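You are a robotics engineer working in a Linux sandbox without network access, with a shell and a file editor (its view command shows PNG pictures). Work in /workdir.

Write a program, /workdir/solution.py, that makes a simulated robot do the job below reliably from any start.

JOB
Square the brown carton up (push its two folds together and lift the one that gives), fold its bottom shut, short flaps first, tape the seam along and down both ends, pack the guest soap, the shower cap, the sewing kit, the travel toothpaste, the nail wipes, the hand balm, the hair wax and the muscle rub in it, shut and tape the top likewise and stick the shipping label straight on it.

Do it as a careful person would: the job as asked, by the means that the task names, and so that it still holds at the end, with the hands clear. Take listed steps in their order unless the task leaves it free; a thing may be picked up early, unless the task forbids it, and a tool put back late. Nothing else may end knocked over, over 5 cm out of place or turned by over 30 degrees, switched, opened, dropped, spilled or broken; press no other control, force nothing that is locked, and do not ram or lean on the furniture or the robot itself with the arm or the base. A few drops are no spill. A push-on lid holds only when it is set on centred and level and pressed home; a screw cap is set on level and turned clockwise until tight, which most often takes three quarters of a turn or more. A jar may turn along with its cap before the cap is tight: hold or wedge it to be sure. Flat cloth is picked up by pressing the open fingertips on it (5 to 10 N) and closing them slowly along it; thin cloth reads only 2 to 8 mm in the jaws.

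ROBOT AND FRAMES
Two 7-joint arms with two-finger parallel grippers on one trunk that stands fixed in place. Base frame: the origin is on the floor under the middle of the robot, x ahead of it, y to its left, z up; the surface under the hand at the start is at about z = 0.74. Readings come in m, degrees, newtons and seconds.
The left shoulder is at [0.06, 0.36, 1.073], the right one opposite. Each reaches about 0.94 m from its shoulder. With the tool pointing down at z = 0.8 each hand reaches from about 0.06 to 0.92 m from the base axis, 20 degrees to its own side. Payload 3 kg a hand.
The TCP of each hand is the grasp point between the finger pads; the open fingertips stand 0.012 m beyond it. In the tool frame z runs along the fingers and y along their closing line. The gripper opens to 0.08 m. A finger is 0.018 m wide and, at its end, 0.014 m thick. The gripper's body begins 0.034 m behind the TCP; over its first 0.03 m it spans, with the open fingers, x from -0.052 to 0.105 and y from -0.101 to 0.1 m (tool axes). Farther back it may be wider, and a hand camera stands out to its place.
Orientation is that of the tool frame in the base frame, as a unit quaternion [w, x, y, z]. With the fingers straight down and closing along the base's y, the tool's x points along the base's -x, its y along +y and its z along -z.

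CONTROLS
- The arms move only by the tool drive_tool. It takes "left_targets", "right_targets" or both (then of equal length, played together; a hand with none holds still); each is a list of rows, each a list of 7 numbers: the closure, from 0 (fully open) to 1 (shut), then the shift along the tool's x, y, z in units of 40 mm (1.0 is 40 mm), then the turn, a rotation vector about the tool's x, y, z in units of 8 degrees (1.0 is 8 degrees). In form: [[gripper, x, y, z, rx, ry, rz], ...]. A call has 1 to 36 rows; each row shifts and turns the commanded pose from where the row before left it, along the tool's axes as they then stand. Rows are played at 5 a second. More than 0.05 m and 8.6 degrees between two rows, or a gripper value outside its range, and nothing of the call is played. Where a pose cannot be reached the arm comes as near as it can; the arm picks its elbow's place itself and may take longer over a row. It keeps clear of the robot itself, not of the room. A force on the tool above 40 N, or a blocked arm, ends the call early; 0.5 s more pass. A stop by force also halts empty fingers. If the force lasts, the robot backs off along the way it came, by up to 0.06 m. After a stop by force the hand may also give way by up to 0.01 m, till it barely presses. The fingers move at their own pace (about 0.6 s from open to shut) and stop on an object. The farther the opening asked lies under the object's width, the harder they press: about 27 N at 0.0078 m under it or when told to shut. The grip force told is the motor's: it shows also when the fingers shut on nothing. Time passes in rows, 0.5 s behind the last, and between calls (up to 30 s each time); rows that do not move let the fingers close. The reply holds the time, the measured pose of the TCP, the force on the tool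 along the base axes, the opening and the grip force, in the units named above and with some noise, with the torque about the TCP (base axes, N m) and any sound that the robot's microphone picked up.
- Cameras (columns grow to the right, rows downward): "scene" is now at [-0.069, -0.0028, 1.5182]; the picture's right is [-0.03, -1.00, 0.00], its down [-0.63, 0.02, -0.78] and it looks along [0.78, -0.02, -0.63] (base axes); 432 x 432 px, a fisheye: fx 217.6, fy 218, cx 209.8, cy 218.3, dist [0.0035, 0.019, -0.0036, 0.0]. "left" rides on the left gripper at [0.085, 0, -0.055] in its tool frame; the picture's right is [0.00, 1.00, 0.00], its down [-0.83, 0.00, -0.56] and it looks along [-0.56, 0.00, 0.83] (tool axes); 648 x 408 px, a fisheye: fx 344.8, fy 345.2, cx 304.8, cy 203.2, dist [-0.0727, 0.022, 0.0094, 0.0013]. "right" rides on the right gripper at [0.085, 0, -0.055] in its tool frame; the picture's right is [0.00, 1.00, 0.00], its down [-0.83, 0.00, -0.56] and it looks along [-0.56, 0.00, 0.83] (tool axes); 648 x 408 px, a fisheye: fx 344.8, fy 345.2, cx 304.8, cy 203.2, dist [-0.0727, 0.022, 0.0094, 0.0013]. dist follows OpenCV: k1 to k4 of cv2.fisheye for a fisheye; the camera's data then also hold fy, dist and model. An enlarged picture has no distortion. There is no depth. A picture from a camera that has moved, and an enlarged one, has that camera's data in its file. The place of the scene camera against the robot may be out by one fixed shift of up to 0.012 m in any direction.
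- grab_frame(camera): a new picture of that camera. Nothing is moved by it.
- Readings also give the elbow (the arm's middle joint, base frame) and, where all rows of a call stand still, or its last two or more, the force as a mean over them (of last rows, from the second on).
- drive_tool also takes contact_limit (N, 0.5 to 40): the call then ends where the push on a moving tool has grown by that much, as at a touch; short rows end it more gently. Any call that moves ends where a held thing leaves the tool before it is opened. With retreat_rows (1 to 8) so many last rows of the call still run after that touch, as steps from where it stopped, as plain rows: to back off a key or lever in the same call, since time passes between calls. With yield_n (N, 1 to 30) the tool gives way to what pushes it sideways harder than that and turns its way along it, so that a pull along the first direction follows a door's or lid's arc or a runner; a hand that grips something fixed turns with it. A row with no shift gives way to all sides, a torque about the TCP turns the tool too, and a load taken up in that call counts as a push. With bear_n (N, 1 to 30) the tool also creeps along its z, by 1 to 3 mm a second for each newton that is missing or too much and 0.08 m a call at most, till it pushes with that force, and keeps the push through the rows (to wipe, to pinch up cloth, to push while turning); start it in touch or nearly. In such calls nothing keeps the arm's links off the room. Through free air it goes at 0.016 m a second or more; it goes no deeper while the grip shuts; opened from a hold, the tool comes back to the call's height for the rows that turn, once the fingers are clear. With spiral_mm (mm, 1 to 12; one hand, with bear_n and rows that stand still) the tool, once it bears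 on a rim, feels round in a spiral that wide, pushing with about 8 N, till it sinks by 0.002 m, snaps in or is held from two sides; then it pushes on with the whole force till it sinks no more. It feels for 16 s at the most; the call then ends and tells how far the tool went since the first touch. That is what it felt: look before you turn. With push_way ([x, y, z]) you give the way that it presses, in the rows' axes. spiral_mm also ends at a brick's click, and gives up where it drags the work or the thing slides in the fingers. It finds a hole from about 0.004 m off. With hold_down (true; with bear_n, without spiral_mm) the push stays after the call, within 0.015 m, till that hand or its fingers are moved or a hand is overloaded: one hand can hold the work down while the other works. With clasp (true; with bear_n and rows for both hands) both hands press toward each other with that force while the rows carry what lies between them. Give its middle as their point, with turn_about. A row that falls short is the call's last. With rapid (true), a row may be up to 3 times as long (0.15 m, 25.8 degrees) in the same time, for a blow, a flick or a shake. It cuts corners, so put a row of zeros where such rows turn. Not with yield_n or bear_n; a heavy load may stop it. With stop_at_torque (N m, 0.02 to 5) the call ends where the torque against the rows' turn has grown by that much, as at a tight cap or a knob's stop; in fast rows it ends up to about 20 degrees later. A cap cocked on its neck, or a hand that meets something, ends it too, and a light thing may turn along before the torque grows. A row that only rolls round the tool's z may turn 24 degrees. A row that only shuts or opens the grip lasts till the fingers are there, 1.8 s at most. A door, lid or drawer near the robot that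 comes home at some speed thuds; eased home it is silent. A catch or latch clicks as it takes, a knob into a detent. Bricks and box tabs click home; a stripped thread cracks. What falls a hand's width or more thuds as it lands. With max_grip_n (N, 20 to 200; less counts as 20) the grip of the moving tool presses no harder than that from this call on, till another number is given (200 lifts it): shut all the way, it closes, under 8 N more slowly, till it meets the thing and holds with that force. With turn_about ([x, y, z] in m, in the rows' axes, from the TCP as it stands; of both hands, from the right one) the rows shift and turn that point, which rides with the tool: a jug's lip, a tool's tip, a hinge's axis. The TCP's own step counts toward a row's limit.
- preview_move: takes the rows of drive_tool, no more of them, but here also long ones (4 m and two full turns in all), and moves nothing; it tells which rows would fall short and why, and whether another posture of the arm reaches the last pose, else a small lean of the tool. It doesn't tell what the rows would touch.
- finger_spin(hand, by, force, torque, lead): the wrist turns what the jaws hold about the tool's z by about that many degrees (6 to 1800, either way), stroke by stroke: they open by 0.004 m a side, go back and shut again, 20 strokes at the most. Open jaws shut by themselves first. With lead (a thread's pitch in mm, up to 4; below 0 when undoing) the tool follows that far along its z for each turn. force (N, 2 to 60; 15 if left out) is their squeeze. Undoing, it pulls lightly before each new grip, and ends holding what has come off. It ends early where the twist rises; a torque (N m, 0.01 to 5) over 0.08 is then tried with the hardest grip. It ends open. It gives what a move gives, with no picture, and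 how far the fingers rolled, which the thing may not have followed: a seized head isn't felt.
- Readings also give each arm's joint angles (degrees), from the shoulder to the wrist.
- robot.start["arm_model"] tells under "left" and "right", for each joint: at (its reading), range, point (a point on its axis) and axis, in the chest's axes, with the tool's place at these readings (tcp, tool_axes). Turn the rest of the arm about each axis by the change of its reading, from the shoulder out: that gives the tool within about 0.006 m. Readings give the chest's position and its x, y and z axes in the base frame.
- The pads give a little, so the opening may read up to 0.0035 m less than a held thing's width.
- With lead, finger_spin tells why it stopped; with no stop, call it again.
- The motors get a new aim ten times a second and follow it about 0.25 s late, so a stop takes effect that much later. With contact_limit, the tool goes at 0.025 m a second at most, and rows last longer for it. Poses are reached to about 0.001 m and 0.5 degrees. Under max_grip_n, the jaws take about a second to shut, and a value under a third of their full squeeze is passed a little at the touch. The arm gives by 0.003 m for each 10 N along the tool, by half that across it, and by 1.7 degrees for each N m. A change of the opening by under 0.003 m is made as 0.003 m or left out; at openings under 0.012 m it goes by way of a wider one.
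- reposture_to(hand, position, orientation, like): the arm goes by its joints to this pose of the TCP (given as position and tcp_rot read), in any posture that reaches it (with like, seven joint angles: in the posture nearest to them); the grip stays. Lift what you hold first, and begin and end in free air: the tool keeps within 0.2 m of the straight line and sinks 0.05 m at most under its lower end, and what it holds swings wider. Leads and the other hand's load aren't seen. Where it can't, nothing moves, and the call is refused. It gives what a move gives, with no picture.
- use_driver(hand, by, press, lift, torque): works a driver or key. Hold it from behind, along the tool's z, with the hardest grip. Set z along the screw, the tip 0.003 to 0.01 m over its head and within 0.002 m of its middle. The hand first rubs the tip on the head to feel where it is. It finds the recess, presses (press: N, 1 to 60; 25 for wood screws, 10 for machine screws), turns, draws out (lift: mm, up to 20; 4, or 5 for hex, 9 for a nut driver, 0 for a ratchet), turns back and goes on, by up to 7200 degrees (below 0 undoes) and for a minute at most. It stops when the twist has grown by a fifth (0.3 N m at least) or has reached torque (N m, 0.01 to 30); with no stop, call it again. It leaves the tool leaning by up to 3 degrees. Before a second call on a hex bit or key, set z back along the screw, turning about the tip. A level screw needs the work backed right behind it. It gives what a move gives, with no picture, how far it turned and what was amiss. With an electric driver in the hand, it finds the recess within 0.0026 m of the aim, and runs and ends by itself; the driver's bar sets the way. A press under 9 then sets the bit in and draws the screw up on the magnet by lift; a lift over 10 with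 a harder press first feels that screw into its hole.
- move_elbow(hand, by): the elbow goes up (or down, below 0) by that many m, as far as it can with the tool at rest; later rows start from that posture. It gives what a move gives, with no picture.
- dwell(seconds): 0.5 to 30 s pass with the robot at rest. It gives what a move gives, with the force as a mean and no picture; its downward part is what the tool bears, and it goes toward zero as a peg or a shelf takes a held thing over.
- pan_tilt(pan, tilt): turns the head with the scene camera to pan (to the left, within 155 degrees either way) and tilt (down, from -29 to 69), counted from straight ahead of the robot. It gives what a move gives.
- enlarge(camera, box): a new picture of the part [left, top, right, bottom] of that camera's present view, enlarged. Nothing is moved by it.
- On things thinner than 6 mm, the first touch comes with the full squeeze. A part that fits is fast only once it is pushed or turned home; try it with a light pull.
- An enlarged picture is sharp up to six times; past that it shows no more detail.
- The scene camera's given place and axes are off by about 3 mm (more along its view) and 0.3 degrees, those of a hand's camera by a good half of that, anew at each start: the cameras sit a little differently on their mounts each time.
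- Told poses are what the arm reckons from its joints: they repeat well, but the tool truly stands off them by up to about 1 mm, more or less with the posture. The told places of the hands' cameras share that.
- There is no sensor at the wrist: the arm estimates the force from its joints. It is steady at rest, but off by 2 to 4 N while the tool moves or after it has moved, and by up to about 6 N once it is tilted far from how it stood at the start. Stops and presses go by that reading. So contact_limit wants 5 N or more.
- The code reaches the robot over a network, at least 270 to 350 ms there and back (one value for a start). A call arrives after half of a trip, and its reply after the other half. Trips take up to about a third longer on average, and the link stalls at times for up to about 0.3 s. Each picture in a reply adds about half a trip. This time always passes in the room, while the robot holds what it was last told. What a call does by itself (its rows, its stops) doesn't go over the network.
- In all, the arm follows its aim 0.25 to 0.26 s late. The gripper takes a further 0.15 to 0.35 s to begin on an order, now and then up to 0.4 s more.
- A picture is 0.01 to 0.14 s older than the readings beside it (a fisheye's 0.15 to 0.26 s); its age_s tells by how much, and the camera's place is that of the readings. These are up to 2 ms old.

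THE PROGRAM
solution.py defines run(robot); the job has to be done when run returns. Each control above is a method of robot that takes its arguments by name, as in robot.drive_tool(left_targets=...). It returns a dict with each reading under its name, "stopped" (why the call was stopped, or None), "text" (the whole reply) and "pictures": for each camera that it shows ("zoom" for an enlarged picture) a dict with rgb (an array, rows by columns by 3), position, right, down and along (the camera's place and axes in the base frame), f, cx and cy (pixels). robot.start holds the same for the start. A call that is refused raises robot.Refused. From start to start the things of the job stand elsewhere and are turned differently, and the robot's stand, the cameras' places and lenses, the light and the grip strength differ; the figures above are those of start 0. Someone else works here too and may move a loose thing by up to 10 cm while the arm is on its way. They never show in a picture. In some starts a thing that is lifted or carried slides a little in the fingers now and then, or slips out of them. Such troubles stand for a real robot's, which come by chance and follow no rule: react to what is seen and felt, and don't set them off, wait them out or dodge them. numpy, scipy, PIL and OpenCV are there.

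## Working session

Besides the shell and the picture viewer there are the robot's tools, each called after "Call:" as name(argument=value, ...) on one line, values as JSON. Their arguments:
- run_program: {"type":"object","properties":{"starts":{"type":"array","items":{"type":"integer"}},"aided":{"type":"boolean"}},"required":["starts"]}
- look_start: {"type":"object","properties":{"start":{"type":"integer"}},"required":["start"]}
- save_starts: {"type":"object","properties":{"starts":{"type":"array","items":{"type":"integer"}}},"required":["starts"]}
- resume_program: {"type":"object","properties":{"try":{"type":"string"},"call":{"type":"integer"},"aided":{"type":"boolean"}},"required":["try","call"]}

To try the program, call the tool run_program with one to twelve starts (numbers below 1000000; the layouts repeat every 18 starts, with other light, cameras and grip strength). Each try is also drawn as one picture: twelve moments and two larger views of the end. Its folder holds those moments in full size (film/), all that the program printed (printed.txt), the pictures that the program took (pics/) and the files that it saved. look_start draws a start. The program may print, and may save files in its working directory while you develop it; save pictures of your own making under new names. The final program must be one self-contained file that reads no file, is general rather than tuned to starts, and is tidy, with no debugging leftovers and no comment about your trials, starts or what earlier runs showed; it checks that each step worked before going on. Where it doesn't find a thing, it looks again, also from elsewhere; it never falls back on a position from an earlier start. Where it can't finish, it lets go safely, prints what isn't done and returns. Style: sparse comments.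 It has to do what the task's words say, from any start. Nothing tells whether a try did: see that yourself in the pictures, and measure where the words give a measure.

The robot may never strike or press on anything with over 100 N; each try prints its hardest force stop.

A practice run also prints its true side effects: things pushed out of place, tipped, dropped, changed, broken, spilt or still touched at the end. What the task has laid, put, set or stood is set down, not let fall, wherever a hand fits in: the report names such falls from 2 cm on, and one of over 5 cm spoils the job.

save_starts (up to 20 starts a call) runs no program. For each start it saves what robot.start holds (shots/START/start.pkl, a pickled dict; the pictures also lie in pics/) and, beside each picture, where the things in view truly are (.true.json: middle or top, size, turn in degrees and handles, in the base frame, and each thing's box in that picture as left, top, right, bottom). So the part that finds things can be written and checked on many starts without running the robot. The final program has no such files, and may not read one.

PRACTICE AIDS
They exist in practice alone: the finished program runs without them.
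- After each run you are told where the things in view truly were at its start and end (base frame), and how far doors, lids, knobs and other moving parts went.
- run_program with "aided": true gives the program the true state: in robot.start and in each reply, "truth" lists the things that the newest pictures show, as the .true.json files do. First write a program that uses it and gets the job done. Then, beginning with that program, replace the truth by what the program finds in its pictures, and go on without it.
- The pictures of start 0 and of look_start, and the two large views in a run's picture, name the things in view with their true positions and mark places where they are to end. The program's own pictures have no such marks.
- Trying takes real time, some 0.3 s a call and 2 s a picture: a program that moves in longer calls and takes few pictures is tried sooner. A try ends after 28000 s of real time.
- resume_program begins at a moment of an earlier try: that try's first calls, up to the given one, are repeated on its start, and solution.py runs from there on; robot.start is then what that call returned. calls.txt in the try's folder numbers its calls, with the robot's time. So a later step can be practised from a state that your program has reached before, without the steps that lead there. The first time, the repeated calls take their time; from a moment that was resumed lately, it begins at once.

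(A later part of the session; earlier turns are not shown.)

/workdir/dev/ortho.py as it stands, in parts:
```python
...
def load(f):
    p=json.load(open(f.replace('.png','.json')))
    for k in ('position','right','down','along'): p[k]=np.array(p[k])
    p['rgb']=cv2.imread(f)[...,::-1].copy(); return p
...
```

View /tmp/a.png

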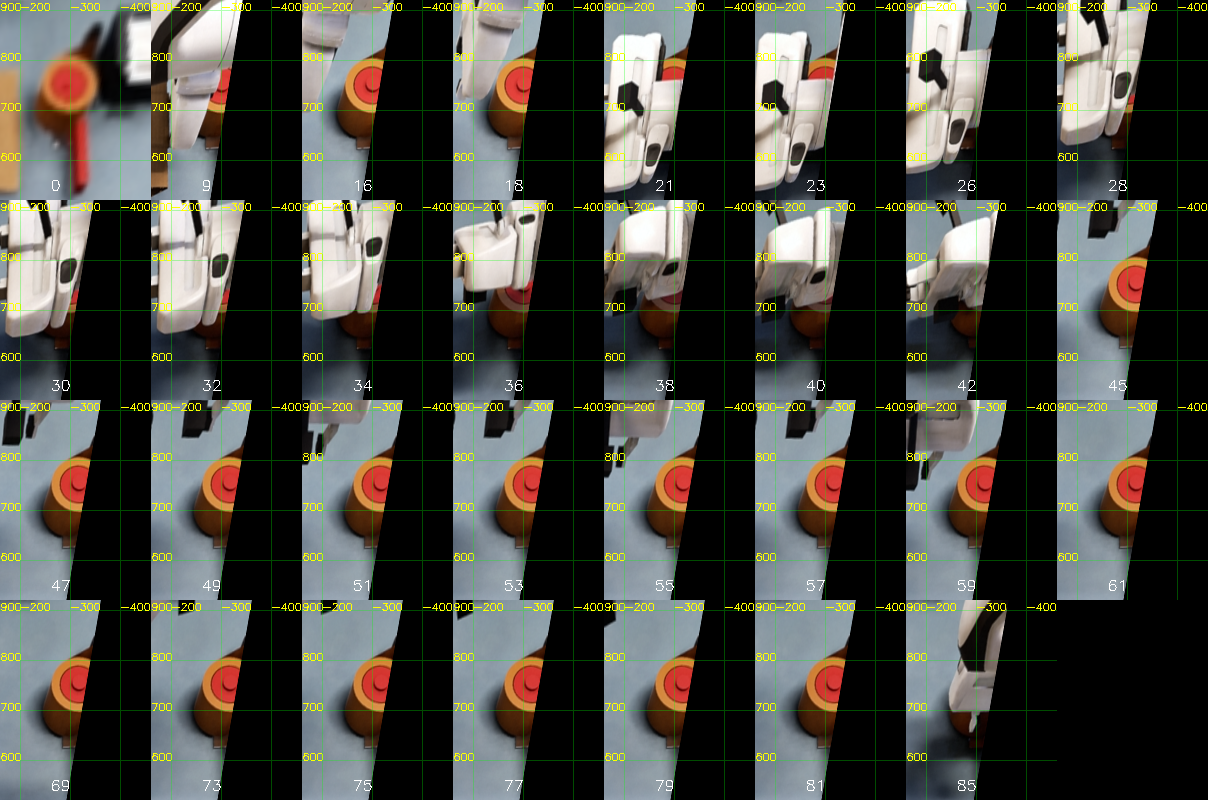

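```bash
cd /workdir; python3 - <<'E'
import json,glob,numpy as np,cv2
ims=[]
for n in range(18):
    T={}
    for f in glob.glob(f'shots/{n}/pics/*.true.json'):
        d=json.load(open(f)); 
        for t in (d['things'] if isinstance(d,dict) else d): T[t['name']]=t
    im=np.full((130,320,3),255,np.uint8); S=230
    P=lambda x,y:(int((0.58-y)*S),int((1.03-x)*S))
    for y in np.arange(-.7,.6,.1): cv2.line(im,P(.45,y),P(1.05,y),(200,200,200) if abs(y)>.01 else (120,120,120))
    for x in np.arange(.5,1.05,.1): cv2.line(im,P(x,.6),P(x,-.8),(200,200,200))
    for k,t in T.items():
        if k.startswith('brown carton '): continue
        c=t['centre']; s=t['size']; a=np.radians(t['yaw']); R=np.array([[np.cos(a),-np.sin(a)],[np.sin(a),np.cos(a)]])
        pts=np.array([[1,1],[1,-1],[-1,-1],[-1,1]])*np.array(s[:2])/2
        if k=='brown carton': pts=np.array([[-.11,.125],[.26,.125],[.26,-.125],[-.11,-.125]])
        pts=pts@R.T+c[:2]
        col={'brown carton':(0,90,160),'red tape gun':(0,0,255),'shipping label':(0,0,0)}.get(k,(0,150,0))
        cv2.polylines(im,[np.array([P(*p) for p in pts])],True,col,1 if k=='brown carton' else 2)
    cv2.putText(im,str(n),(2,14),0,.5,(255,0,0)); cv2.rectangle(im,(0,0),(319,129),0); ims.append(im)
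while len(ims)%4: ims.append(ims[0]*0)
cv2.imwrite('/tmp/a.png',np.vstack([np.hstack(ims[i:i+4]) for i in range(0,len(ims),4)]))
E
```

```text
(no output)
```

View /tmp/a.png

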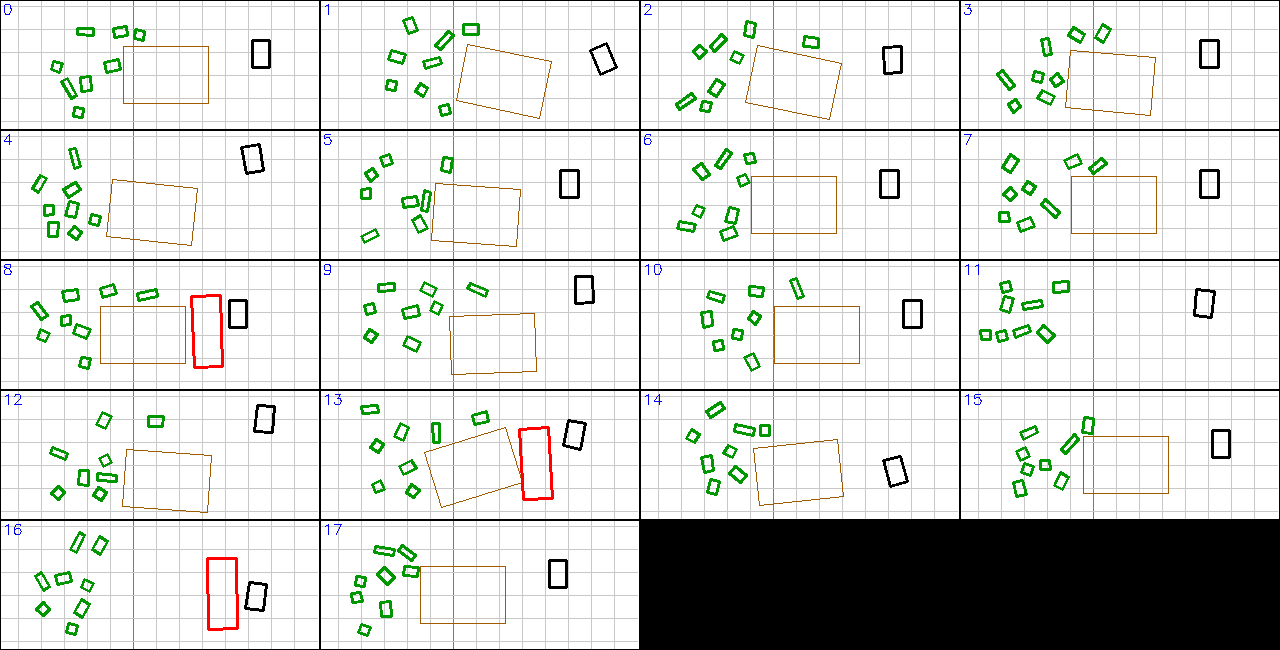

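```bash
cd /workdir; ls dev runs; cat dev/core.py
```

```text
dev:
base.py
core.py
dbg.py
e1.py
e2.py
e3.py
e4.py
e5.py
e6.py
e7.py
e8.py
e9.py
handview.py
kin.py
log.sh
mk.sh
mont.py
ortho.py
rec.py
show.py

runs:
002_start0
003_start0
004_start16
005_start0
006_start0
007_start17
008_start17
009_start17
010_start17
011_start17
012_start17
013_start17
014_start17
015_start17
016_start17
017_start17
018_start17
019_start35
020_start35
021_start35
022_start35
023_start35
024_start35
025_start35
import numpy as np
import cv2
from scipy.spatial.transform import Rotation

HANDS = ('left', 'right')
UP = np.array([0., 0., 1.])
DOWN = np.diag([-1., 1., -1., 1.])
TIP = 0.012


def unit(v):
    v = np.asarray(v, float)
    return v / np.linalg.norm(v, axis=-1, keepdims=True)


def shift(x, y=None, z=None):
    T = np.eye(4)
    T[:3, 3] = x if y is None else (x, y, z)
    return T


def turn(axis, degrees):
    if isinstance(axis, str):
        axis = np.eye(3)['xyz'.index(axis)]
    T = np.eye(4)
    T[:3, :3] = Rotation.from_rotvec(unit(axis) * np.radians(degrees)).as_matrix()
    return T


def apply(T, points):
    return np.asarray(points, float) @ T[:3, :3].T + T[:3, 3]


def inverse(T):
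    out = np.eye(4)
    out[:3, :3] = T[:3, :3].T
    out[:3, 3] = -T[:3, :3].T @ T[:3, 3]
    return out


def rotvec(T):
    return Rotation.from_matrix(T[:3, :3]).as_rotvec()


def apart(A, B):
    D = inverse(A) @ B
    return np.linalg.norm(D[:3, 3]), np.degrees(np.linalg.norm(rotvec(D)))


def blend(A, B, s):
    T = np.eye(4)
    T[:3, :3] = A[:3, :3] @ Rotation.from_rotvec(rotvec(inverse(A) @ B) * s).as_matrix()
    T[:3, 3] = A[:3, 3] + (B[:3, 3] - A[:3, 3]) * s
    return T


def tool(point, heading=0., lean=0., roll=0.):
    """Tool pose: fingers down, then leaning so that they point toward `heading`; the camera is on the
    side that faces away from the heading, or wherever `roll` about the fingers puts it."""
    return shift(point) @ turn('z', heading) @ turn('y', -lean) @ DOWN @ turn('z', roll)


def project(pic, points):
    d = np.asarray(points, float) - pic['position']
    x, y, z = d @ pic['right'], d @ pic['down'], d @ pic['along']
    if pic.get('model') == 'fisheye':
        r = np.hypot(x, y) + 1e-12
        t, k = np.arctan2(r, z), pic['dist']
        s = t * (1 + k[0] * t ** 2 + k[1] * t ** 4 + k[2] * t ** 6 + k[3] * t ** 8) / r
    else:
        s = 1 / np.maximum(z, 1e-6)
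    return np.stack([pic['cx'] + pic['f'] * x * s, pic['cy'] + pic.get('fy', pic['f']) * y * s], -1)


def rays(pic, uv):
    uv = np.asarray(uv, float)
    x, y = (uv[..., 0] - pic['cx']) / pic['f'], (uv[..., 1] - pic['cy']) / pic.get('fy', pic['f'])
    z = np.ones_like(x)
    if pic.get('model') == 'fisheye':
        r, k = np.hypot(x, y) + 1e-12, pic['dist']
        t = r.copy()
        for _ in range(6):
            t = t - (t * (1 + k[0] * t ** 2 + k[1] * t ** 4 + k[2] * t ** 6 + k[3] * t ** 8) - r) / (
                1 + 3 * k[0] * t ** 2 + 5 * k[1] * t ** 4 + 7 * k[2] * t ** 6 + 9 * k[3] * t ** 8)
        x, y, z = x / r * np.sin(t), y / r * np.sin(t), np.cos(t)
    return unit(x[..., None] * pic['right'] + y[..., None] * pic['down'] + z[..., None] * pic['along'])


def on_plane(pic, uv, z):
    d = rays(pic, uv)
    return pic['position'] + d * ((z - pic['position'][2]) / d[..., 2])[..., None]


class Arms:
    def __init__(self, robot):
        self.robot = robot
        self.now = robot.start
        self.aim = {h: self.pose(h) for h in HANDS}
        self.opening = {h: self.now[h + '_width'] for h in HANDS}

    def pose(self, hand):
        w, x, y, z = self.now[hand + '_tcp_rot']
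        T = shift(self.now[hand + '_position'])
        T[:3, :3] = Rotation.from_quat([x, y, z, w]).as_matrix()
        return T

    def force(self, hand):
        return np.array(self.now[hand + '_force'])

    def width(self, hand):
        return self.now[hand + '_width']

    def go(self, left=None, right=None, speed=0.2, spin=40., rest=0, open_left=None, open_right=None, **options):
        """Drives the hands through their poses (one, or a list), in step with each other."""
        paths = {h: (p if isinstance(p, list) else [p]) for h, p in zip(HANDS, (left, right)) if p is not None}
        for h, w in zip(HANDS, (open_left, open_right)):
            if w is not None:
                self.opening[h] = w
                paths.setdefault(h, [self.aim[h]])
        legs = max(len(p) for p in paths.values())
        paths = {h: [self.aim[h]] + p + [p[-1]] * (legs - len(p)) for h, p in paths.items()}
        cost = [max(max(d / speed, a / spin) * 5 for d, a in (apart(p[i], p[i + 1]) for p in paths.values())) + 1e-9
                for i in range(legs)]
        marks = np.concatenate([[0], np.cumsum([c if c < 2 else np.ceil(c) for c in cost])])
        steps = np.interp(np.linspace(0, marks[-1], int(np.ceil(marks[-1])) + 1)[1:], marks, np.arange(legs + 1))
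        steps = list(steps) + [legs] * rest
        for first in range(0, len(steps), 36):
            rows = {}
            for h, p in paths.items():
                rows[h + '_targets'] = []
                for s in steps[first:first + 36]:
                    i = min(int(s), legs - 1)
                    T = blend(p[i], p[i + 1], s - i)
                    D = inverse(self.aim[h]) @ T
                    row = [np.clip(1 - self.opening[h] / 0.08, 0, 1), *(D[:3, 3] / 0.04), *(np.degrees(rotvec(D)) / 8)]
                    rows[h + '_targets'].append([round(float(v), 5) for v in row])
                    self.aim[h] = T
            self.now = self.robot.drive_tool(**rows, **options)
            if self.now['stopped']:
                for h in paths:
                    self.aim[h] = self.pose(h)
                break
        return self.now['stopped']

    def look(self, camera):
        return self.robot.grab_frame(camera=camera)['pictures'][camera]

    def zoom(self, camera, pic, point, half):
        height, width = pic['rgb'].shape[:2]
        u, v = project(pic, point)
        u, v = int(np.clip(u, half, width - half)), int(np.clip(v, half, height - half))
        return self.robot.enlarge(camera=camera, box=[u - half, v - half, u + half, v + half])['pictures']['zoom']
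```

```bash
cd /workdir; cat dev/dbg.py; cat dev/e9.py; cat dev/mk.sh; cat mk.sh 2>/dev/null
```

```text
import pickle, time, os, sys, glob, shutil
np.set_printoptions(precision=4, suppress=True, linewidth=200)
REPLAY = None
class Spy:
    """development wrapper: logs every call, keeps the truth, replays an earlier try's replies"""
    def __init__(s, robot):
        s._r = robot; s.start = robot.start; s.Refused = robot.Refused; s.n = 0; s.truth = {}; s.fresh = {}; s.log = open('log.txt', 'w'); s.t0 = time.time(); s.t = 0
        s.old, s.upto = (glob.glob(f'/workdir/runs/{REPLAY[0]:03d}_*')[0], REPLAY[1]) if REPLAY else (None, 0)
        os.makedirs('p', exist_ok=True); s.rec = open('rec.pkl', 'wb'); s.past = []
        if s.old:
            with open(s.old + '/rec.pkl', 'rb') as f:
                s.past = [pickle.load(f) for _ in range(s.upto + 1)]
            s.start = s._full(s.past[0][2])
        s._keep('start', {}, s.start, s.past[0][2] if s.old else None); s._take(s.start)
    def _full(s, o):
        o = dict(o)
        if o.get('pictures'):
            o['pictures'] = {c: dict(p, rgb=cv2.imread(glob.glob(p['rgb'])[0])[..., ::-1].copy()) for c, p in o['pictures'].items()}
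        return o
    def _keep(s, name, kw, o, thin=None):
        if thin is None:
            thin = dict(o)
            if o.get('pictures'):
                thin['pictures'] = {}
                for c, p in o['pictures'].items():
                    cv2.imwrite(f'p/{s.n:03d}_{c}.png', p['rgb'][..., ::-1], [cv2.IMWRITE_PNG_COMPRESSION, 1])
                    thin['pictures'][c] = dict(p, rgb=s._home() + f'/p/{s.n:03d}_{c}.png')
        pickle.dump((name, kw, thin), s.rec); s.rec.flush()
    def _home(s):
        return os.getcwd()
    def _take(s, o):
        t = o.get('truth')
        if t:
            s.fresh = {x['name']: x for x in (t['things'] if isinstance(t, dict) else t)}
            s.truth.update(s.fresh)
    def __getattr__(s, name):
        f = getattr(s._r, name)
        def call(**kw):
            s.n += 1
            if s.n <= s.upto:
                name0, kw0, thin = s.past[s.n]; o = s._full(thin)
                if name0 != name: raise RuntimeError(f'replay mismatch at {s.n}: {name0} vs {name}')
                if repr(kw0) != repr(kw): s.say('REPLAY DIFFERS at', s.n)
                s._keep(name0, kw0, o, thin)
            else:
                o = f(**kw); s._keep(name, kw, o)
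            if o.get('pictures'): s._take(o)
            s.t = o.get('t', s.t)
            line = f"#{s.n} t={s.t} {name} " + ' '.join(f"{k}={len(v) if 'targets' in k else v}" for k, v in kw.items())
            if 'left_position' in o:
                for h in HANDS:
                    w_, x_, y_, z_ = o[h+'_tcp_rot']; Z = Rotation.from_quat([x_, y_, z_, w_]).as_matrix()[:, 2]
                    line += f"\n    {h[0]} p={o[h+'_position']} z={np.round(Z,2).tolist()} F={o[h+'_force']} M={o[h+'_ft_torque']} w={o[h+'_width']} g={o[h+'_gripper_force']} q={o[h+'_joint angles']}"
                known = ('stops so far', 't:', 'left_', 'right_', 'chest', 'head', 'left joints', 'right joints')
                extra = [l for l in o['text'].split('\n') if not l.startswith(known)]
                if extra or o['stopped']: line += f"\n    !! " + ' | '.join(extra)
            s.log.write(line + '\n'); s.log.flush()
            return o
        return call
    def say(s, *a):
        s.log.write('>> ' + ' '.join(str(x) for x in a) + '\n'); s.log.flush()
    def parts(s):
        short = lambda k: k.replace('brown carton ', '').replace(' flap', '').replace('bottom', 'B').replace('top', 'T')
        s.say({short(k): v['now'] for k, v in s.fresh.items() if 'now' in v}, {k[-6:]: (v.get('centre'), v.get('yaw'), v.get('tilt')) for k, v in s.fresh.items() if k in ('brown carton',)})
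def snap(a, P=(0.68, -0.03, 0.82), half=60):
    z = a.zoom('scene', a.robot.start['pictures']['scene'], P, half); a.robot.parts(); return z

A, B, TH = 0.22, 0.15, 0.0035
ROLLER = shift(0.1415, -0.0505, 0.029)
GRIP = tool([-0.042, -0.0175, 0.032], 0, 0)
def gun_at(point, travel, phi):
    t = np.array([np.cos(np.radians(travel)), np.sin(np.radians(travel)), 0]); c, s = np.cos(np.radians(phi)), np.sin(np.radians(phi))
    T = shift(point); T[:3, 0] = -c * UP - s * t; T[:3, 1] = -c * t + s * UP; T[:3, 2] = np.cross(T[:3, 0], T[:3, 1])
    return T @ inverse(ROLLER) @ GRIP
def run(robot):
    r = Spy(robot); a = Arms(r)
    def drag(x, z): return tool([x, 0.035 + 0.09, z], 90), tool([x, 0.035 - 0.2, z], -90)
    a.go(*drag(.705, .775), open_left=.06, open_right=.06)
    a.go(*drag(.705, .7615), speed=.03, rest=1)
    a.go(*drag(.645, .7615), speed=.08, rest=1)
    a.go(*drag(.645, .78))
    C = shift(0.645, 0.036, 0.74)
    yl = 0.11; yr = -0.26
    L = lambda y, z, lean=10: C @ tool([0, y, z], 90, -lean) @ shift(-0.009, 0, -TIP)
    R = lambda y, z, lean=8: C @ tool([0, y, z], -90, lean) @ shift(-0.009, 0, -TIP)
    a.go(L(yl + .006, .03), R(yr - .006, .03), open_left=0.06, open_right=0.06)
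    a.go(L(yl + .006, .0035), R(yr - .006, .002), speed=.03, rest=1)
    a.go(L(yl - .016, .0035), R(yr + .016, .002), speed=.03, rest=2)
    def arc(t, sq=0.002):
        u = np.radians(t); s = -0.002 * np.clip(t - 35, 0, 40); lean = max(10, t - 31)
        return L(yl + s - sq + .002 + TH * np.sin(u) * (t > 30), np.interp(t, (15, 35), (.0005, .003)) + .018 * np.sin(np.radians(lean)), lean), R(s - 0.11 - 0.15 * np.cos(u) + sq, 0.15 * np.sin(u) - .004, 8 * np.clip((40 - t) / 30, 0, 1))
    def follow(ps, **k): a.go([p[0] for p in ps], [p[1] for p in ps], **k)
    follow([arc(t, q) for t, q in ((6, .016), (10, .014), (15, .010), (20, .007), (30, .004), (35, .003))], speed=.03, rest=2); snap(a, (0.62, 0, .80))
    def arc2(t, wall=None, s=.010, gap=0.):
        wall = np.interp(t, (35, 50, 60, 90, 120, 150), (35, 48, 52, 65, 82, 100)) if wall is None else wall
        way = lambda d: np.array([-np.cos(np.radians(d)), np.sin(np.radians(d))])
        foot = np.array([-0.11 + np.interp(t, (35, 90, 150), (0, -.02, .0)), TH])
        out = way(wall + 90) * (TH + gap)
        l = foot - A * way(wall - t) + s * way(wall) + out
        lean = 0.4 * max(0, t - 70)
        rr = foot + B * way(wall) - out - .007 * way(max(wall, 90 - lean))
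        return L(l[0], l[1], max(10, wall - 28)), R(rr[0], rr[1], -lean)
    for lo, hi, n in ((35, 35, 1), (40, 60, 5), (65, 90, 6), (95, 120, 6), (125, 137, 3)):
        follow([arc2(t) for t in np.linspace(lo, hi, n)], speed=.06, rest=2)
    follow([arc2(t) for t in np.linspace(130, 120, 2)] + [arc2(t, w) for t, w in ((110, 90), (100, 90), (90, 82))], speed=.06); snap(a, (0.62, 0, .80))
    a.go(shift(0, .03, .02) @ a.aim['left'], shift(0, -.03, .02) @ a.aim['right']); snap(a, (0.62, 0, .80))
    c = r.truth['brown carton']; th = r.truth['brown carton left wall']['now']
    # centre of the lying tube
    F = shift(c['centre'][0], c['centre'][1], .74) @ turn('z', c['yaw'] + 90) @ shift(0, -.075 * np.cos(np.radians(th)), TH + .075)
    def clasp(F, gap, roll0=-30, lean=80, up=.012):
        G = F @ shift(0, 0, up) @ turn('y', roll0)
        return [G @ tool([0, s * (A / 2 + TH + gap), 0], 90 * s, -lean) @ shift(-0.009, 0, -TIP) for s in (1, -1)]
    hi = clasp(shift(0, 0, .03) @ F, .04)
    a.go(*hi, open_left=.04, open_right=.04)
    a.go(*clasp(F, .012), speed=.1); snap(a, (0.62, 0, .82))
    a.go(*clasp(F, -.004), speed=.03, rest=2); snap(a, (0.62, 0, .82))
    Z = lambda z, t: shift(F[0, 3] + .02 * t / 90, F[1, 3], .74 + z) @ turn('z', (c['yaw'] + 90) * (1 - t / 90)) @ turn('y', t)
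    a.go(*clasp(F, -.007), speed=.03, rest=2)
    for z, t in ((.12, 0), (.16, 15), (.16, 24), (.16, 28), (.16, 40), (.16, 60), (.14, 90)):
        a.go(*clasp(Z(z, t), -.007), speed=.08, spin=20, rest=1); snap(a, (0.62, 0, .85))
    a.go(*clasp(Z(.127, 90), -.007), speed=.02, rest=2); snap(a, (0.62, 0, .85))
    a.go(*clasp(Z(.127, 90), .04), speed=.1, rest=2); snap(a, (0.62, 0, .85))
    c = r.truth['brown carton inside']['centre'] if 'centre' in r.truth['brown carton inside'] else r.truth['brown carton inside']['top']
    U = shift(c[0], c[1], .866)
    def short(t, gap=0., rr=.035):
        u = np.radians(t); o = TH / 2 + gap
        y = A / 2 + TH / 2 - rr * np.sin(u) + o * np.cos(u) + .053 - .013 * np.clip((t - 80) / 20, 0, 1) * 0
        return [U @ tool([0, s * y, .047 + rr * np.cos(u) + o * np.sin(u) + TIP]) for s in (1, -1)]
    a.go(*[shift(0, 0, .06) @ p for p in short(0, .03)], open_left=.08, open_right=.08)
    a.go(*short(0, .015)); snap(a, (0.66, 0, .9))
    for top in (45, 90, 120):
        follow([short(t) for t in np.linspace(0, top, 7)], speed=.05, rest=2); snap(a, (0.66, 0, .9))
        follow([short(t) for t in np.linspace(top, 0, 7)] + [short(0, .015)], speed=.08); snap(a, (0.66, 0, .9))
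    follow([short(t) for t in np.linspace(50, 150, 9)], speed=.05, rest=2); snap(a, (0.66, 0, .9))
    follow([short(t) for t in np.linspace(150, 60, 7)] + [[shift(0, s * .03, .09) @ p for s, p in zip((1, -1), short(60))]], speed=.08); snap(a, (0.66, 0, .9))
    pinch = lambda U, up: U @ tool([-B / 2 - TH / 2, 0, .126 - .015 + up], 90)
    a.go(pinch(U, .05), tool([.55, -.3, 1.05]), open_left=.04)
    a.go(pinch(U, 0), speed=.08); a.go(open_left=0, rest=4)
    V = lambda t: shift(.03 * t / 90, 0, .002) @ U @ turn('z', -t)
    a.go([pinch(V(t), 0) for t in np.linspace(0, 90, 7)], spin=30); U = shift(0, 0, -.002) @ V(90)
    a.go(pinch(U, 0), speed=.02); a.go(open_left=.04, rest=3); a.go(pinch(U, .05)); snap(a, (0.66, 0, .9))
    W = U @ turn('z', 90)
    def long(t, gap=0., rr=.05, lean=30):
        u = np.radians(t); o = TH / 2 + gap; lean = np.interp(t, (0, 90), (45, 30))
        y = B / 2 + TH / 2 - rr * np.sin(u) + o * np.cos(u); z = .051 + rr * np.cos(u) + o * np.sin(u)
        # pivot on the middle of the fingertip, lifted off by its half width
        lift = .009 * abs(np.cos(u + np.radians(lean)))
        return [W @ tool([0, s * (y + lift * np.cos(u)), z + lift * np.sin(u)], -90 * s, lean) @ shift(0, 0, -TIP) for s in (1, -1)]
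    a.go(*[shift(0, 0, .06) @ p for p in long(0, .04)], open_left=.06, open_right=.06)
    a.go(*long(0, .012))
    for lo, hi in ((0, 15), (15, 30), (30, 60), (60, 90)):
        if a.go(*[list(x) for x in zip(*[long(t) for t in np.linspace(lo, hi, 4)])], speed=.04, rest=2): break
        snap(a, (0.66, 0, .9))
    follow([long(t) for t in np.linspace(80, 30, 5)] + [[shift(0, s * .03, .05) @ p for s, p in zip((1, -1), long(30))]], speed=.08); snap(a, (0.66, 0, .9))
    W = shift(.6925, .0075, .866); TOP = .0528; END = .1135; RR = .012
    G = shift(0.719, -0.321, 0.74) @ turn('z', 2); H = G @ GRIP
    hold = lambda z: W @ tool([-.08, 0, TOP + z], 0, 20) @ shift(0.009, 0, -TIP)
    a.go(hold(.08), shift(0, 0, .12) @ H, open_left=.055, open_right=.05)
    a.go(hold(.02), H, speed=.08, rest=1)
    a.go(hold(-.004), speed=.03, rest=2); snap(a, (0.69, 0, .9))
    a.go(open_right=0, rest=3)
    a.go(right=shift(0, 0, .25) @ H, speed=.12)
    Q = lambda x, z, phi: W @ gun_at([x, 0, z], 180, phi)
    def see(): snap(a, (0.76, 0, .92), 45); a.look('right')
    a.go(right=shift(0, -.15, 0) @ Q(END + .04, TOP + .05, -5))
    a.go(right=[Q(END + .04, TOP + .05, -5), Q(END + .04, TOP - .065, -5)], speed=.1)
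    a.go(right=Q(END + RR + .004, TOP - .065, -5), speed=.05, rest=3); see()
    a.go(right=Q(END + RR - .007, TOP - .065, -5), speed=.02, rest=3); see()
    a.go(right=Q(END + RR - .007, TOP - .02, -5), speed=.03, rest=3); see()
    corner = lambda t, p: Q(END + (RR - .007) * np.cos(np.radians(t)), TOP + (RR - p) * np.sin(np.radians(t)), -5)
    a.go(right=[corner(t, .006) for t in (0, 30, 60, 90)], speed=.03, rest=3); see()
    a.go(right=Q(.05, TOP + RR - .008, -5), speed=.04, rest=3); see()
#!/bin/bash
# mk.sh file.py [run call]
cd /workdir/dev; cat core.py dbg.py $1 > ../solution.py
if [ -n "$2" ]; then sed -i "s/^REPLAY = None/REPLAY = ($2, $3)/" ../solution.py; fi
python3 -m py_compile ../solution.py
```

View /workdir/start0/pics/000_scene.png

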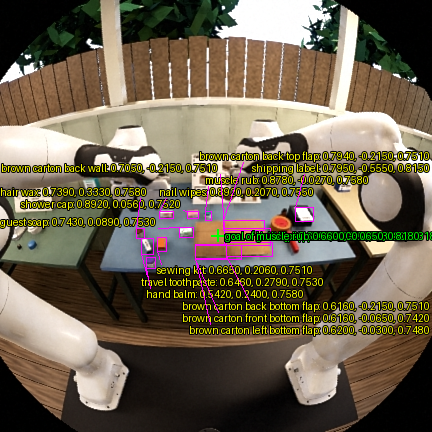

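```bash
cd /workdir; cat dev/kin.py; cat dev/show.py; cat dev/log.sh; cat dev/rec.py; ls runs/025_start35 runs/025_start35/p | head -60; python3 -c "
import json
d=json.load(open('shots/17/pics/000_scene.true.json')) if False else None
import glob
print(glob.glob('shots/17/pics/*'))
d=json.load(open(glob.glob('shots/17/pics/*scene.true.json')[0]))
for t in (d['things'] if isinstance(d,dict) else d): print(t)
"
```

```text
import sys; sys.path.insert(0,'/workdir/dev')
from core import *
import pickle
M=pickle.load(open('/workdir/shots/0/start.pkl','rb'))['arm_model']
CH=shift(0,0,1.073)
class Kin:
    def __init__(s,h):
        m=M[h]; s.q0=np.array(m['at']); s.rng=np.array(m['range']); s.pt=np.array(m['point'])+[0,0,1.073]; s.ax=unit(np.array(m['axis']))
        s.T0=shift(np.array(m['tcp'])+[0,0,1.073]); s.T0[:3,:3]=Rotation.from_matrix(np.array(m['tool_axes']).T).as_matrix()
    def fk(s,q):
        T=np.eye(4); P=[];Ax=[]
        for i in range(7):
            P.append(apply(T,s.pt[i])); Ax.append(T[:3,:3]@s.ax[i])
            T=T@shift(s.pt[i])@turn(s.ax[i],q[i]-s.q0[i])@shift(-s.pt[i])
        return T@s.T0,np.array(P),np.array(Ax)
    def ik(s,T,q,it=60,null=0.0):
        q=np.array(q,float); mid=s.rng.mean(1); half=(s.rng[:,1]-s.rng[:,0])/2
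        for _ in range(it):
            F,P,Ax=s.fk(q); e=np.r_[T[:3,3]-F[:3,3],0.3*rotvec(T@inverse(F))]
            J=np.vstack([np.cross(Ax,F[:3,3]-P).T,0.3*Ax.T]); Jp=J.T@np.linalg.inv(J@J.T+1e-4*np.eye(6))
            dq=np.degrees(Jp@e)-null*(np.eye(7)-Jp@J)@(((q-mid)/half)**5*20)
            q=np.clip(q+dq*min(1,10/(np.abs(dq).max()+1e-9)),s.rng[:,0],s.rng[:,1])
            if np.linalg.norm(e)<1e-4 and not null: break
        return q,apart(s.fk(q)[0],T)
    def path(s,Ts,q=None,null=0.0):
        q=s.q0 if q is None else q; out=[]
        for T in Ts:
            F=s.fk(q)[0]; d,a=apart(F,T); n=int(max(d/.04,a/8))+1
            for i in range(n): q,e=s.ik(blend(F,T,(i+1)/n),q,it=15,null=null)
            out.append((q,e))
        return out
K={h:Kin(h) for h in HANDS}
import sys, cv2, numpy as np, glob, os, pickle
# show.py run cols size numbers|ranges|patterns   -> /tmp/a.png
sys.path.insert(0, os.path.dirname(__file__))
from rec import pictures
run=sys.argv[1]; cols=int(sys.argv[2]); size=int(sys.argv[3])
P=pictures(run, False); fs=[]
for pat in sys.argv[4:] or ['']:
    if pat.isdigit(): fs+=[p for p in P if p['n']==int(pat)]
    elif '-' in pat and pat.replace('-','').isdigit():
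        lo,hi=map(int,pat.split('-')); fs+=[p for p in P if lo<=p['n']<=hi]
    else: fs+=[p for p in P if pat in p['cam']]
if os.path.exists('/tmp/a.png'): os.remove('/tmp/a.png')
ims=[]
for p in fs:
    im=cv2.imread(p['rgb'])
    if p['down'][2]>0.05: im=cv2.rotate(im,cv2.ROTATE_180)
    s=size/im.shape[1]
    im=cv2.resize(im,None,fx=s,fy=s,interpolation=cv2.INTER_AREA if s<1 else cv2.INTER_CUBIC)
    cv2.putText(im,f"{p['n']} {p['cam']}",(3,14),0,0.45,(0,255,255),1); ims.append(im)
rows=[]
for i in range(0,len(ims),cols):
    h=max(m.shape[0] for m in ims[i:i+cols]); R=np.zeros((h,size*cols,3),np.uint8)
    for k,m in enumerate(ims[i:i+cols]): R[:m.shape[0],k*size:k*size+m.shape[1]]=m[:,:size]
    rows.append(R)
cv2.imwrite('/tmp/a.png',np.vstack(rows)); print(len(ims))
#!/bin/bash
# log.sh run [fields: regex of fields to keep, default p|F] [from] [to]
if [ "$1" = last ]; then d=$(ls -d /workdir/runs/* | tail -1); else d=$(ls -d /workdir/runs/$(printf %03d $1)_*); fi
python3 - "$d/log.txt" "${2:-pF}" "${3:-0}" "${4:-99999}" <<'P'
import sys,re
keep=sys.argv[2]; n=0; out=[]
for l in open(sys.argv[1]):
    l=l.rstrip()
    if l.startswith('#'):
        n=int(l[1:].split()[0])
    if not int(sys.argv[3])<=n<=int(sys.argv[4]): continue
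    if l.startswith('#'):
        hands=[h[0] for h in ('left','right') if h+'_targets' in l] or ['l','r']
        if 'b' in keep: hands=['l','r']
        if keep!='-' and 'enlarge' not in l and 'grab' not in l: out.append(re.sub(r'drive_tool |_targets|eft|ight','',l))
    elif l.startswith('    !!'): out.append(f'  #{n}'+l[3:260])
    elif l.startswith('    '):
        if l[4] in hands and keep!='-':
            f=re.findall(r'(\w)=(\[[^\]]*\]|\S+)',l); out[-1]+=' |'+l[4]+' '+' '.join(k+v.replace(', ',' ') for k,v in f if k in keep)
    else: out.append(f'  #{n} '+l.replace("'",''))
print('\n'.join(out))
P
import glob, pickle, cv2
def folder(run):
    return sorted(glob.glob('/workdir/runs/*'))[-1] if run=='last' else glob.glob(f'/workdir/runs/{int(run):03d}_*')[0]
def calls(run):
    out=[]
    with open(folder(run)+'/rec.pkl','rb') as f:
        while True:
            try: out.append(pickle.load(f))
            except EOFError: return out
def pictures(run, load=True, only=None):
    out=[]
    for n,(name,kw,o) in enumerate(calls(run)):
        if only is not None and n not in only: continue
        for c,p in (o.get('pictures') or {}).items():
            t=o.get('truth') or []
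            t={x['name']:x for x in (t['things'] if isinstance(t,dict) else t)}
            out.append(dict(p,n=n,cam=kw.get('camera',c)+('z' if c=='zoom' else ''),truth=t,rgb=cv2.imread(p['rgb'])[...,::-1].copy() if load else p['rgb']))
    return out
def picture(run,n,cam=''):
    return [p for p in pictures(run,True,[n]) if cam in p['cam']][0]
runs/025_start35:
calls.txt
film
film.png
log.txt
p
pics
printed.txt
rec.pkl
solution.py

runs/025_start35/p:
085_zoom.png
091_zoom.png
092_right.png
094_zoom.png
095_right.png
097_zoom.png
098_right.png
100_zoom.png
101_right.png
103_zoom.png
104_right.png
['shots/17/pics/000_scene.png', 'shots/17/pics/000_left.json', 'shots/17/pics/000_left.png', 'shots/17/pics/000_scene.json', 'shots/17/pics/000_scene.true.json', 'shots/17/pics/000_right.true.json', 'shots/17/pics/000_right.png', 'shots/17/pics/000_left.true.json', 'shots/17/pics/000_right.json']
{'name': 'brown carton', 'centre': [0.705, 0.035, 0.742], 'size': [0.22, 0.101, 0.004], 'yaw': -90.0, 'tilt': 0, 'foot_top_z': [0.74, 0.743]}
{'name': 'guest soap', 'centre': [0.786, 0.293, 0.753], 'size': [0.062, 0.042, 0.026], 'yaw': 46.0, 'tilt': 0, 'foot_top_z': [0.74, 0.766], 'box': [149, 169, 163, 181]}
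{'name': 'brown carton inside', 'top': [0.66, 0.035, 0.818], 'size': [0.208, 0.138], 'yaw': -90.0}
{'name': 'shower cap', 'centre': [0.806, 0.185, 0.752], 'size': [0.06, 0.04, 0.024], 'yaw': -95.0, 'tilt': 0, 'foot_top_z': [0.74, 0.764], 'box': [170, 168, 182, 177]}
{'name': 'sewing kit', 'centre': [0.642, 0.292, 0.751], 'size': [0.064, 0.042, 0.022], 'yaw': -176.0, 'tilt': 0, 'foot_top_z': [0.74, 0.762], 'box': [145, 188, 156, 201]}
{'name': 'travel toothpaste', 'centre': [0.894, 0.299, 0.753], 'size': [0.084, 0.028, 0.026], 'yaw': -99.0, 'tilt': 0, 'foot_top_z': [0.74, 0.766], 'box': [150, 158, 167, 167]}
{'name': 'nail wipes', 'centre': [0.886, 0.202, 0.755], 'size': [0.07, 0.03, 0.03], 'yaw': 52.0, 'tilt': 0, 'foot_top_z': [0.74, 0.77], 'box': [167, 157, 181, 168]}
{'name': 'hand balm', 'centre': [0.763, 0.405, 0.758], 'size': [0.04, 0.04, 0.036], 'yaw': -5.0, 'tilt': 0, 'foot_top_z': [0.74, 0.776], 'box': [131, 173, 139, 183]}
{'name': 'hair wax', 'centre': [0.552, 0.387, 0.758], 'size': [0.04, 0.04, 0.036], 'yaw': 160.0, 'tilt': 0, 'foot_top_z': [0.74, 0.776], 'box': [124, 202, 134, 213]}
{'name': 'muscle rub', 'centre': [0.693, 0.42, 0.758], 'size': [0.04, 0.04, 0.036], 'yaw': 9.0, 'tilt': 0, 'foot_top_z': [0.74, 0.776], 'box': [124, 182, 134, 192]}
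{'name': 'shipping label', 'centre': [0.795, -0.455, 0.815], 'size': [0.076, 0.114, 0.0], 'yaw': -90.0, 'tilt': 0, 'foot_top_z': [0.814, 0.816], 'box': [288, 160, 307, 175]}
{'name': 'brown carton back bottom flap', 'centre': [0.616, -0.115, 0.751], 'handles': [[0.586, -0.151, 0.751]], 'moves': 'turns', 'axis': [0.0, -1.0, 0.0], 'pivot': [0.654, -0.115, 0.751], 'now': 0.0, 'shut_open': [90.0, 0.0], 'box': [212, 191, 259, 204]}
{'name': 'brown carton front bottom flap', 'centre': [0.616, 0.035, 0.742], 'handles': [[0.586, 0.071, 0.742]], 'moves': 'turns', 'axis': [0.0, 1.0, 0.0], 'pivot': [0.654, 0.035, 0.742], 'now': 0.0, 'shut_open': [90.0, 0.0], 'box': [181, 193, 226, 206]}
{'name': 'brown carton left bottom flap', 'centre': [0.62, 0.07, 0.748], 'handles': [[0.59, 0.046, 0.749]], 'moves': 'turns', 'axis': [0.0, -1.0, 0.03], 'pivot': [0.658, 0.07, 0.748], 'now': 0.0, 'shut_open': [90.0, 0.0], 'box': [181, 191, 211, 204]}
{'name': 'brown carton back wall', 'centre': [0.705, -0.115, 0.751], 'moves': 'turns', 'axis': [-1.0, 0.0, 0.0], 'pivot': [0.705, -0.225, 0.749], 'now': 178.0, 'shut_open': [90.0, 0.0], 'box': [211, 178, 258, 193]}
{'name': 'brown carton left wall', 'centre': [0.705, 0.07, 0.748], 'moves': 'turns', 'axis': [-1.0, 0.0, 0.0], 'pivot': [0.705, -0.005, 0.749], 'now': 2.0, 'shut_open': [90.0, 0.0], 'box': [181, 179, 212, 193]}
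```

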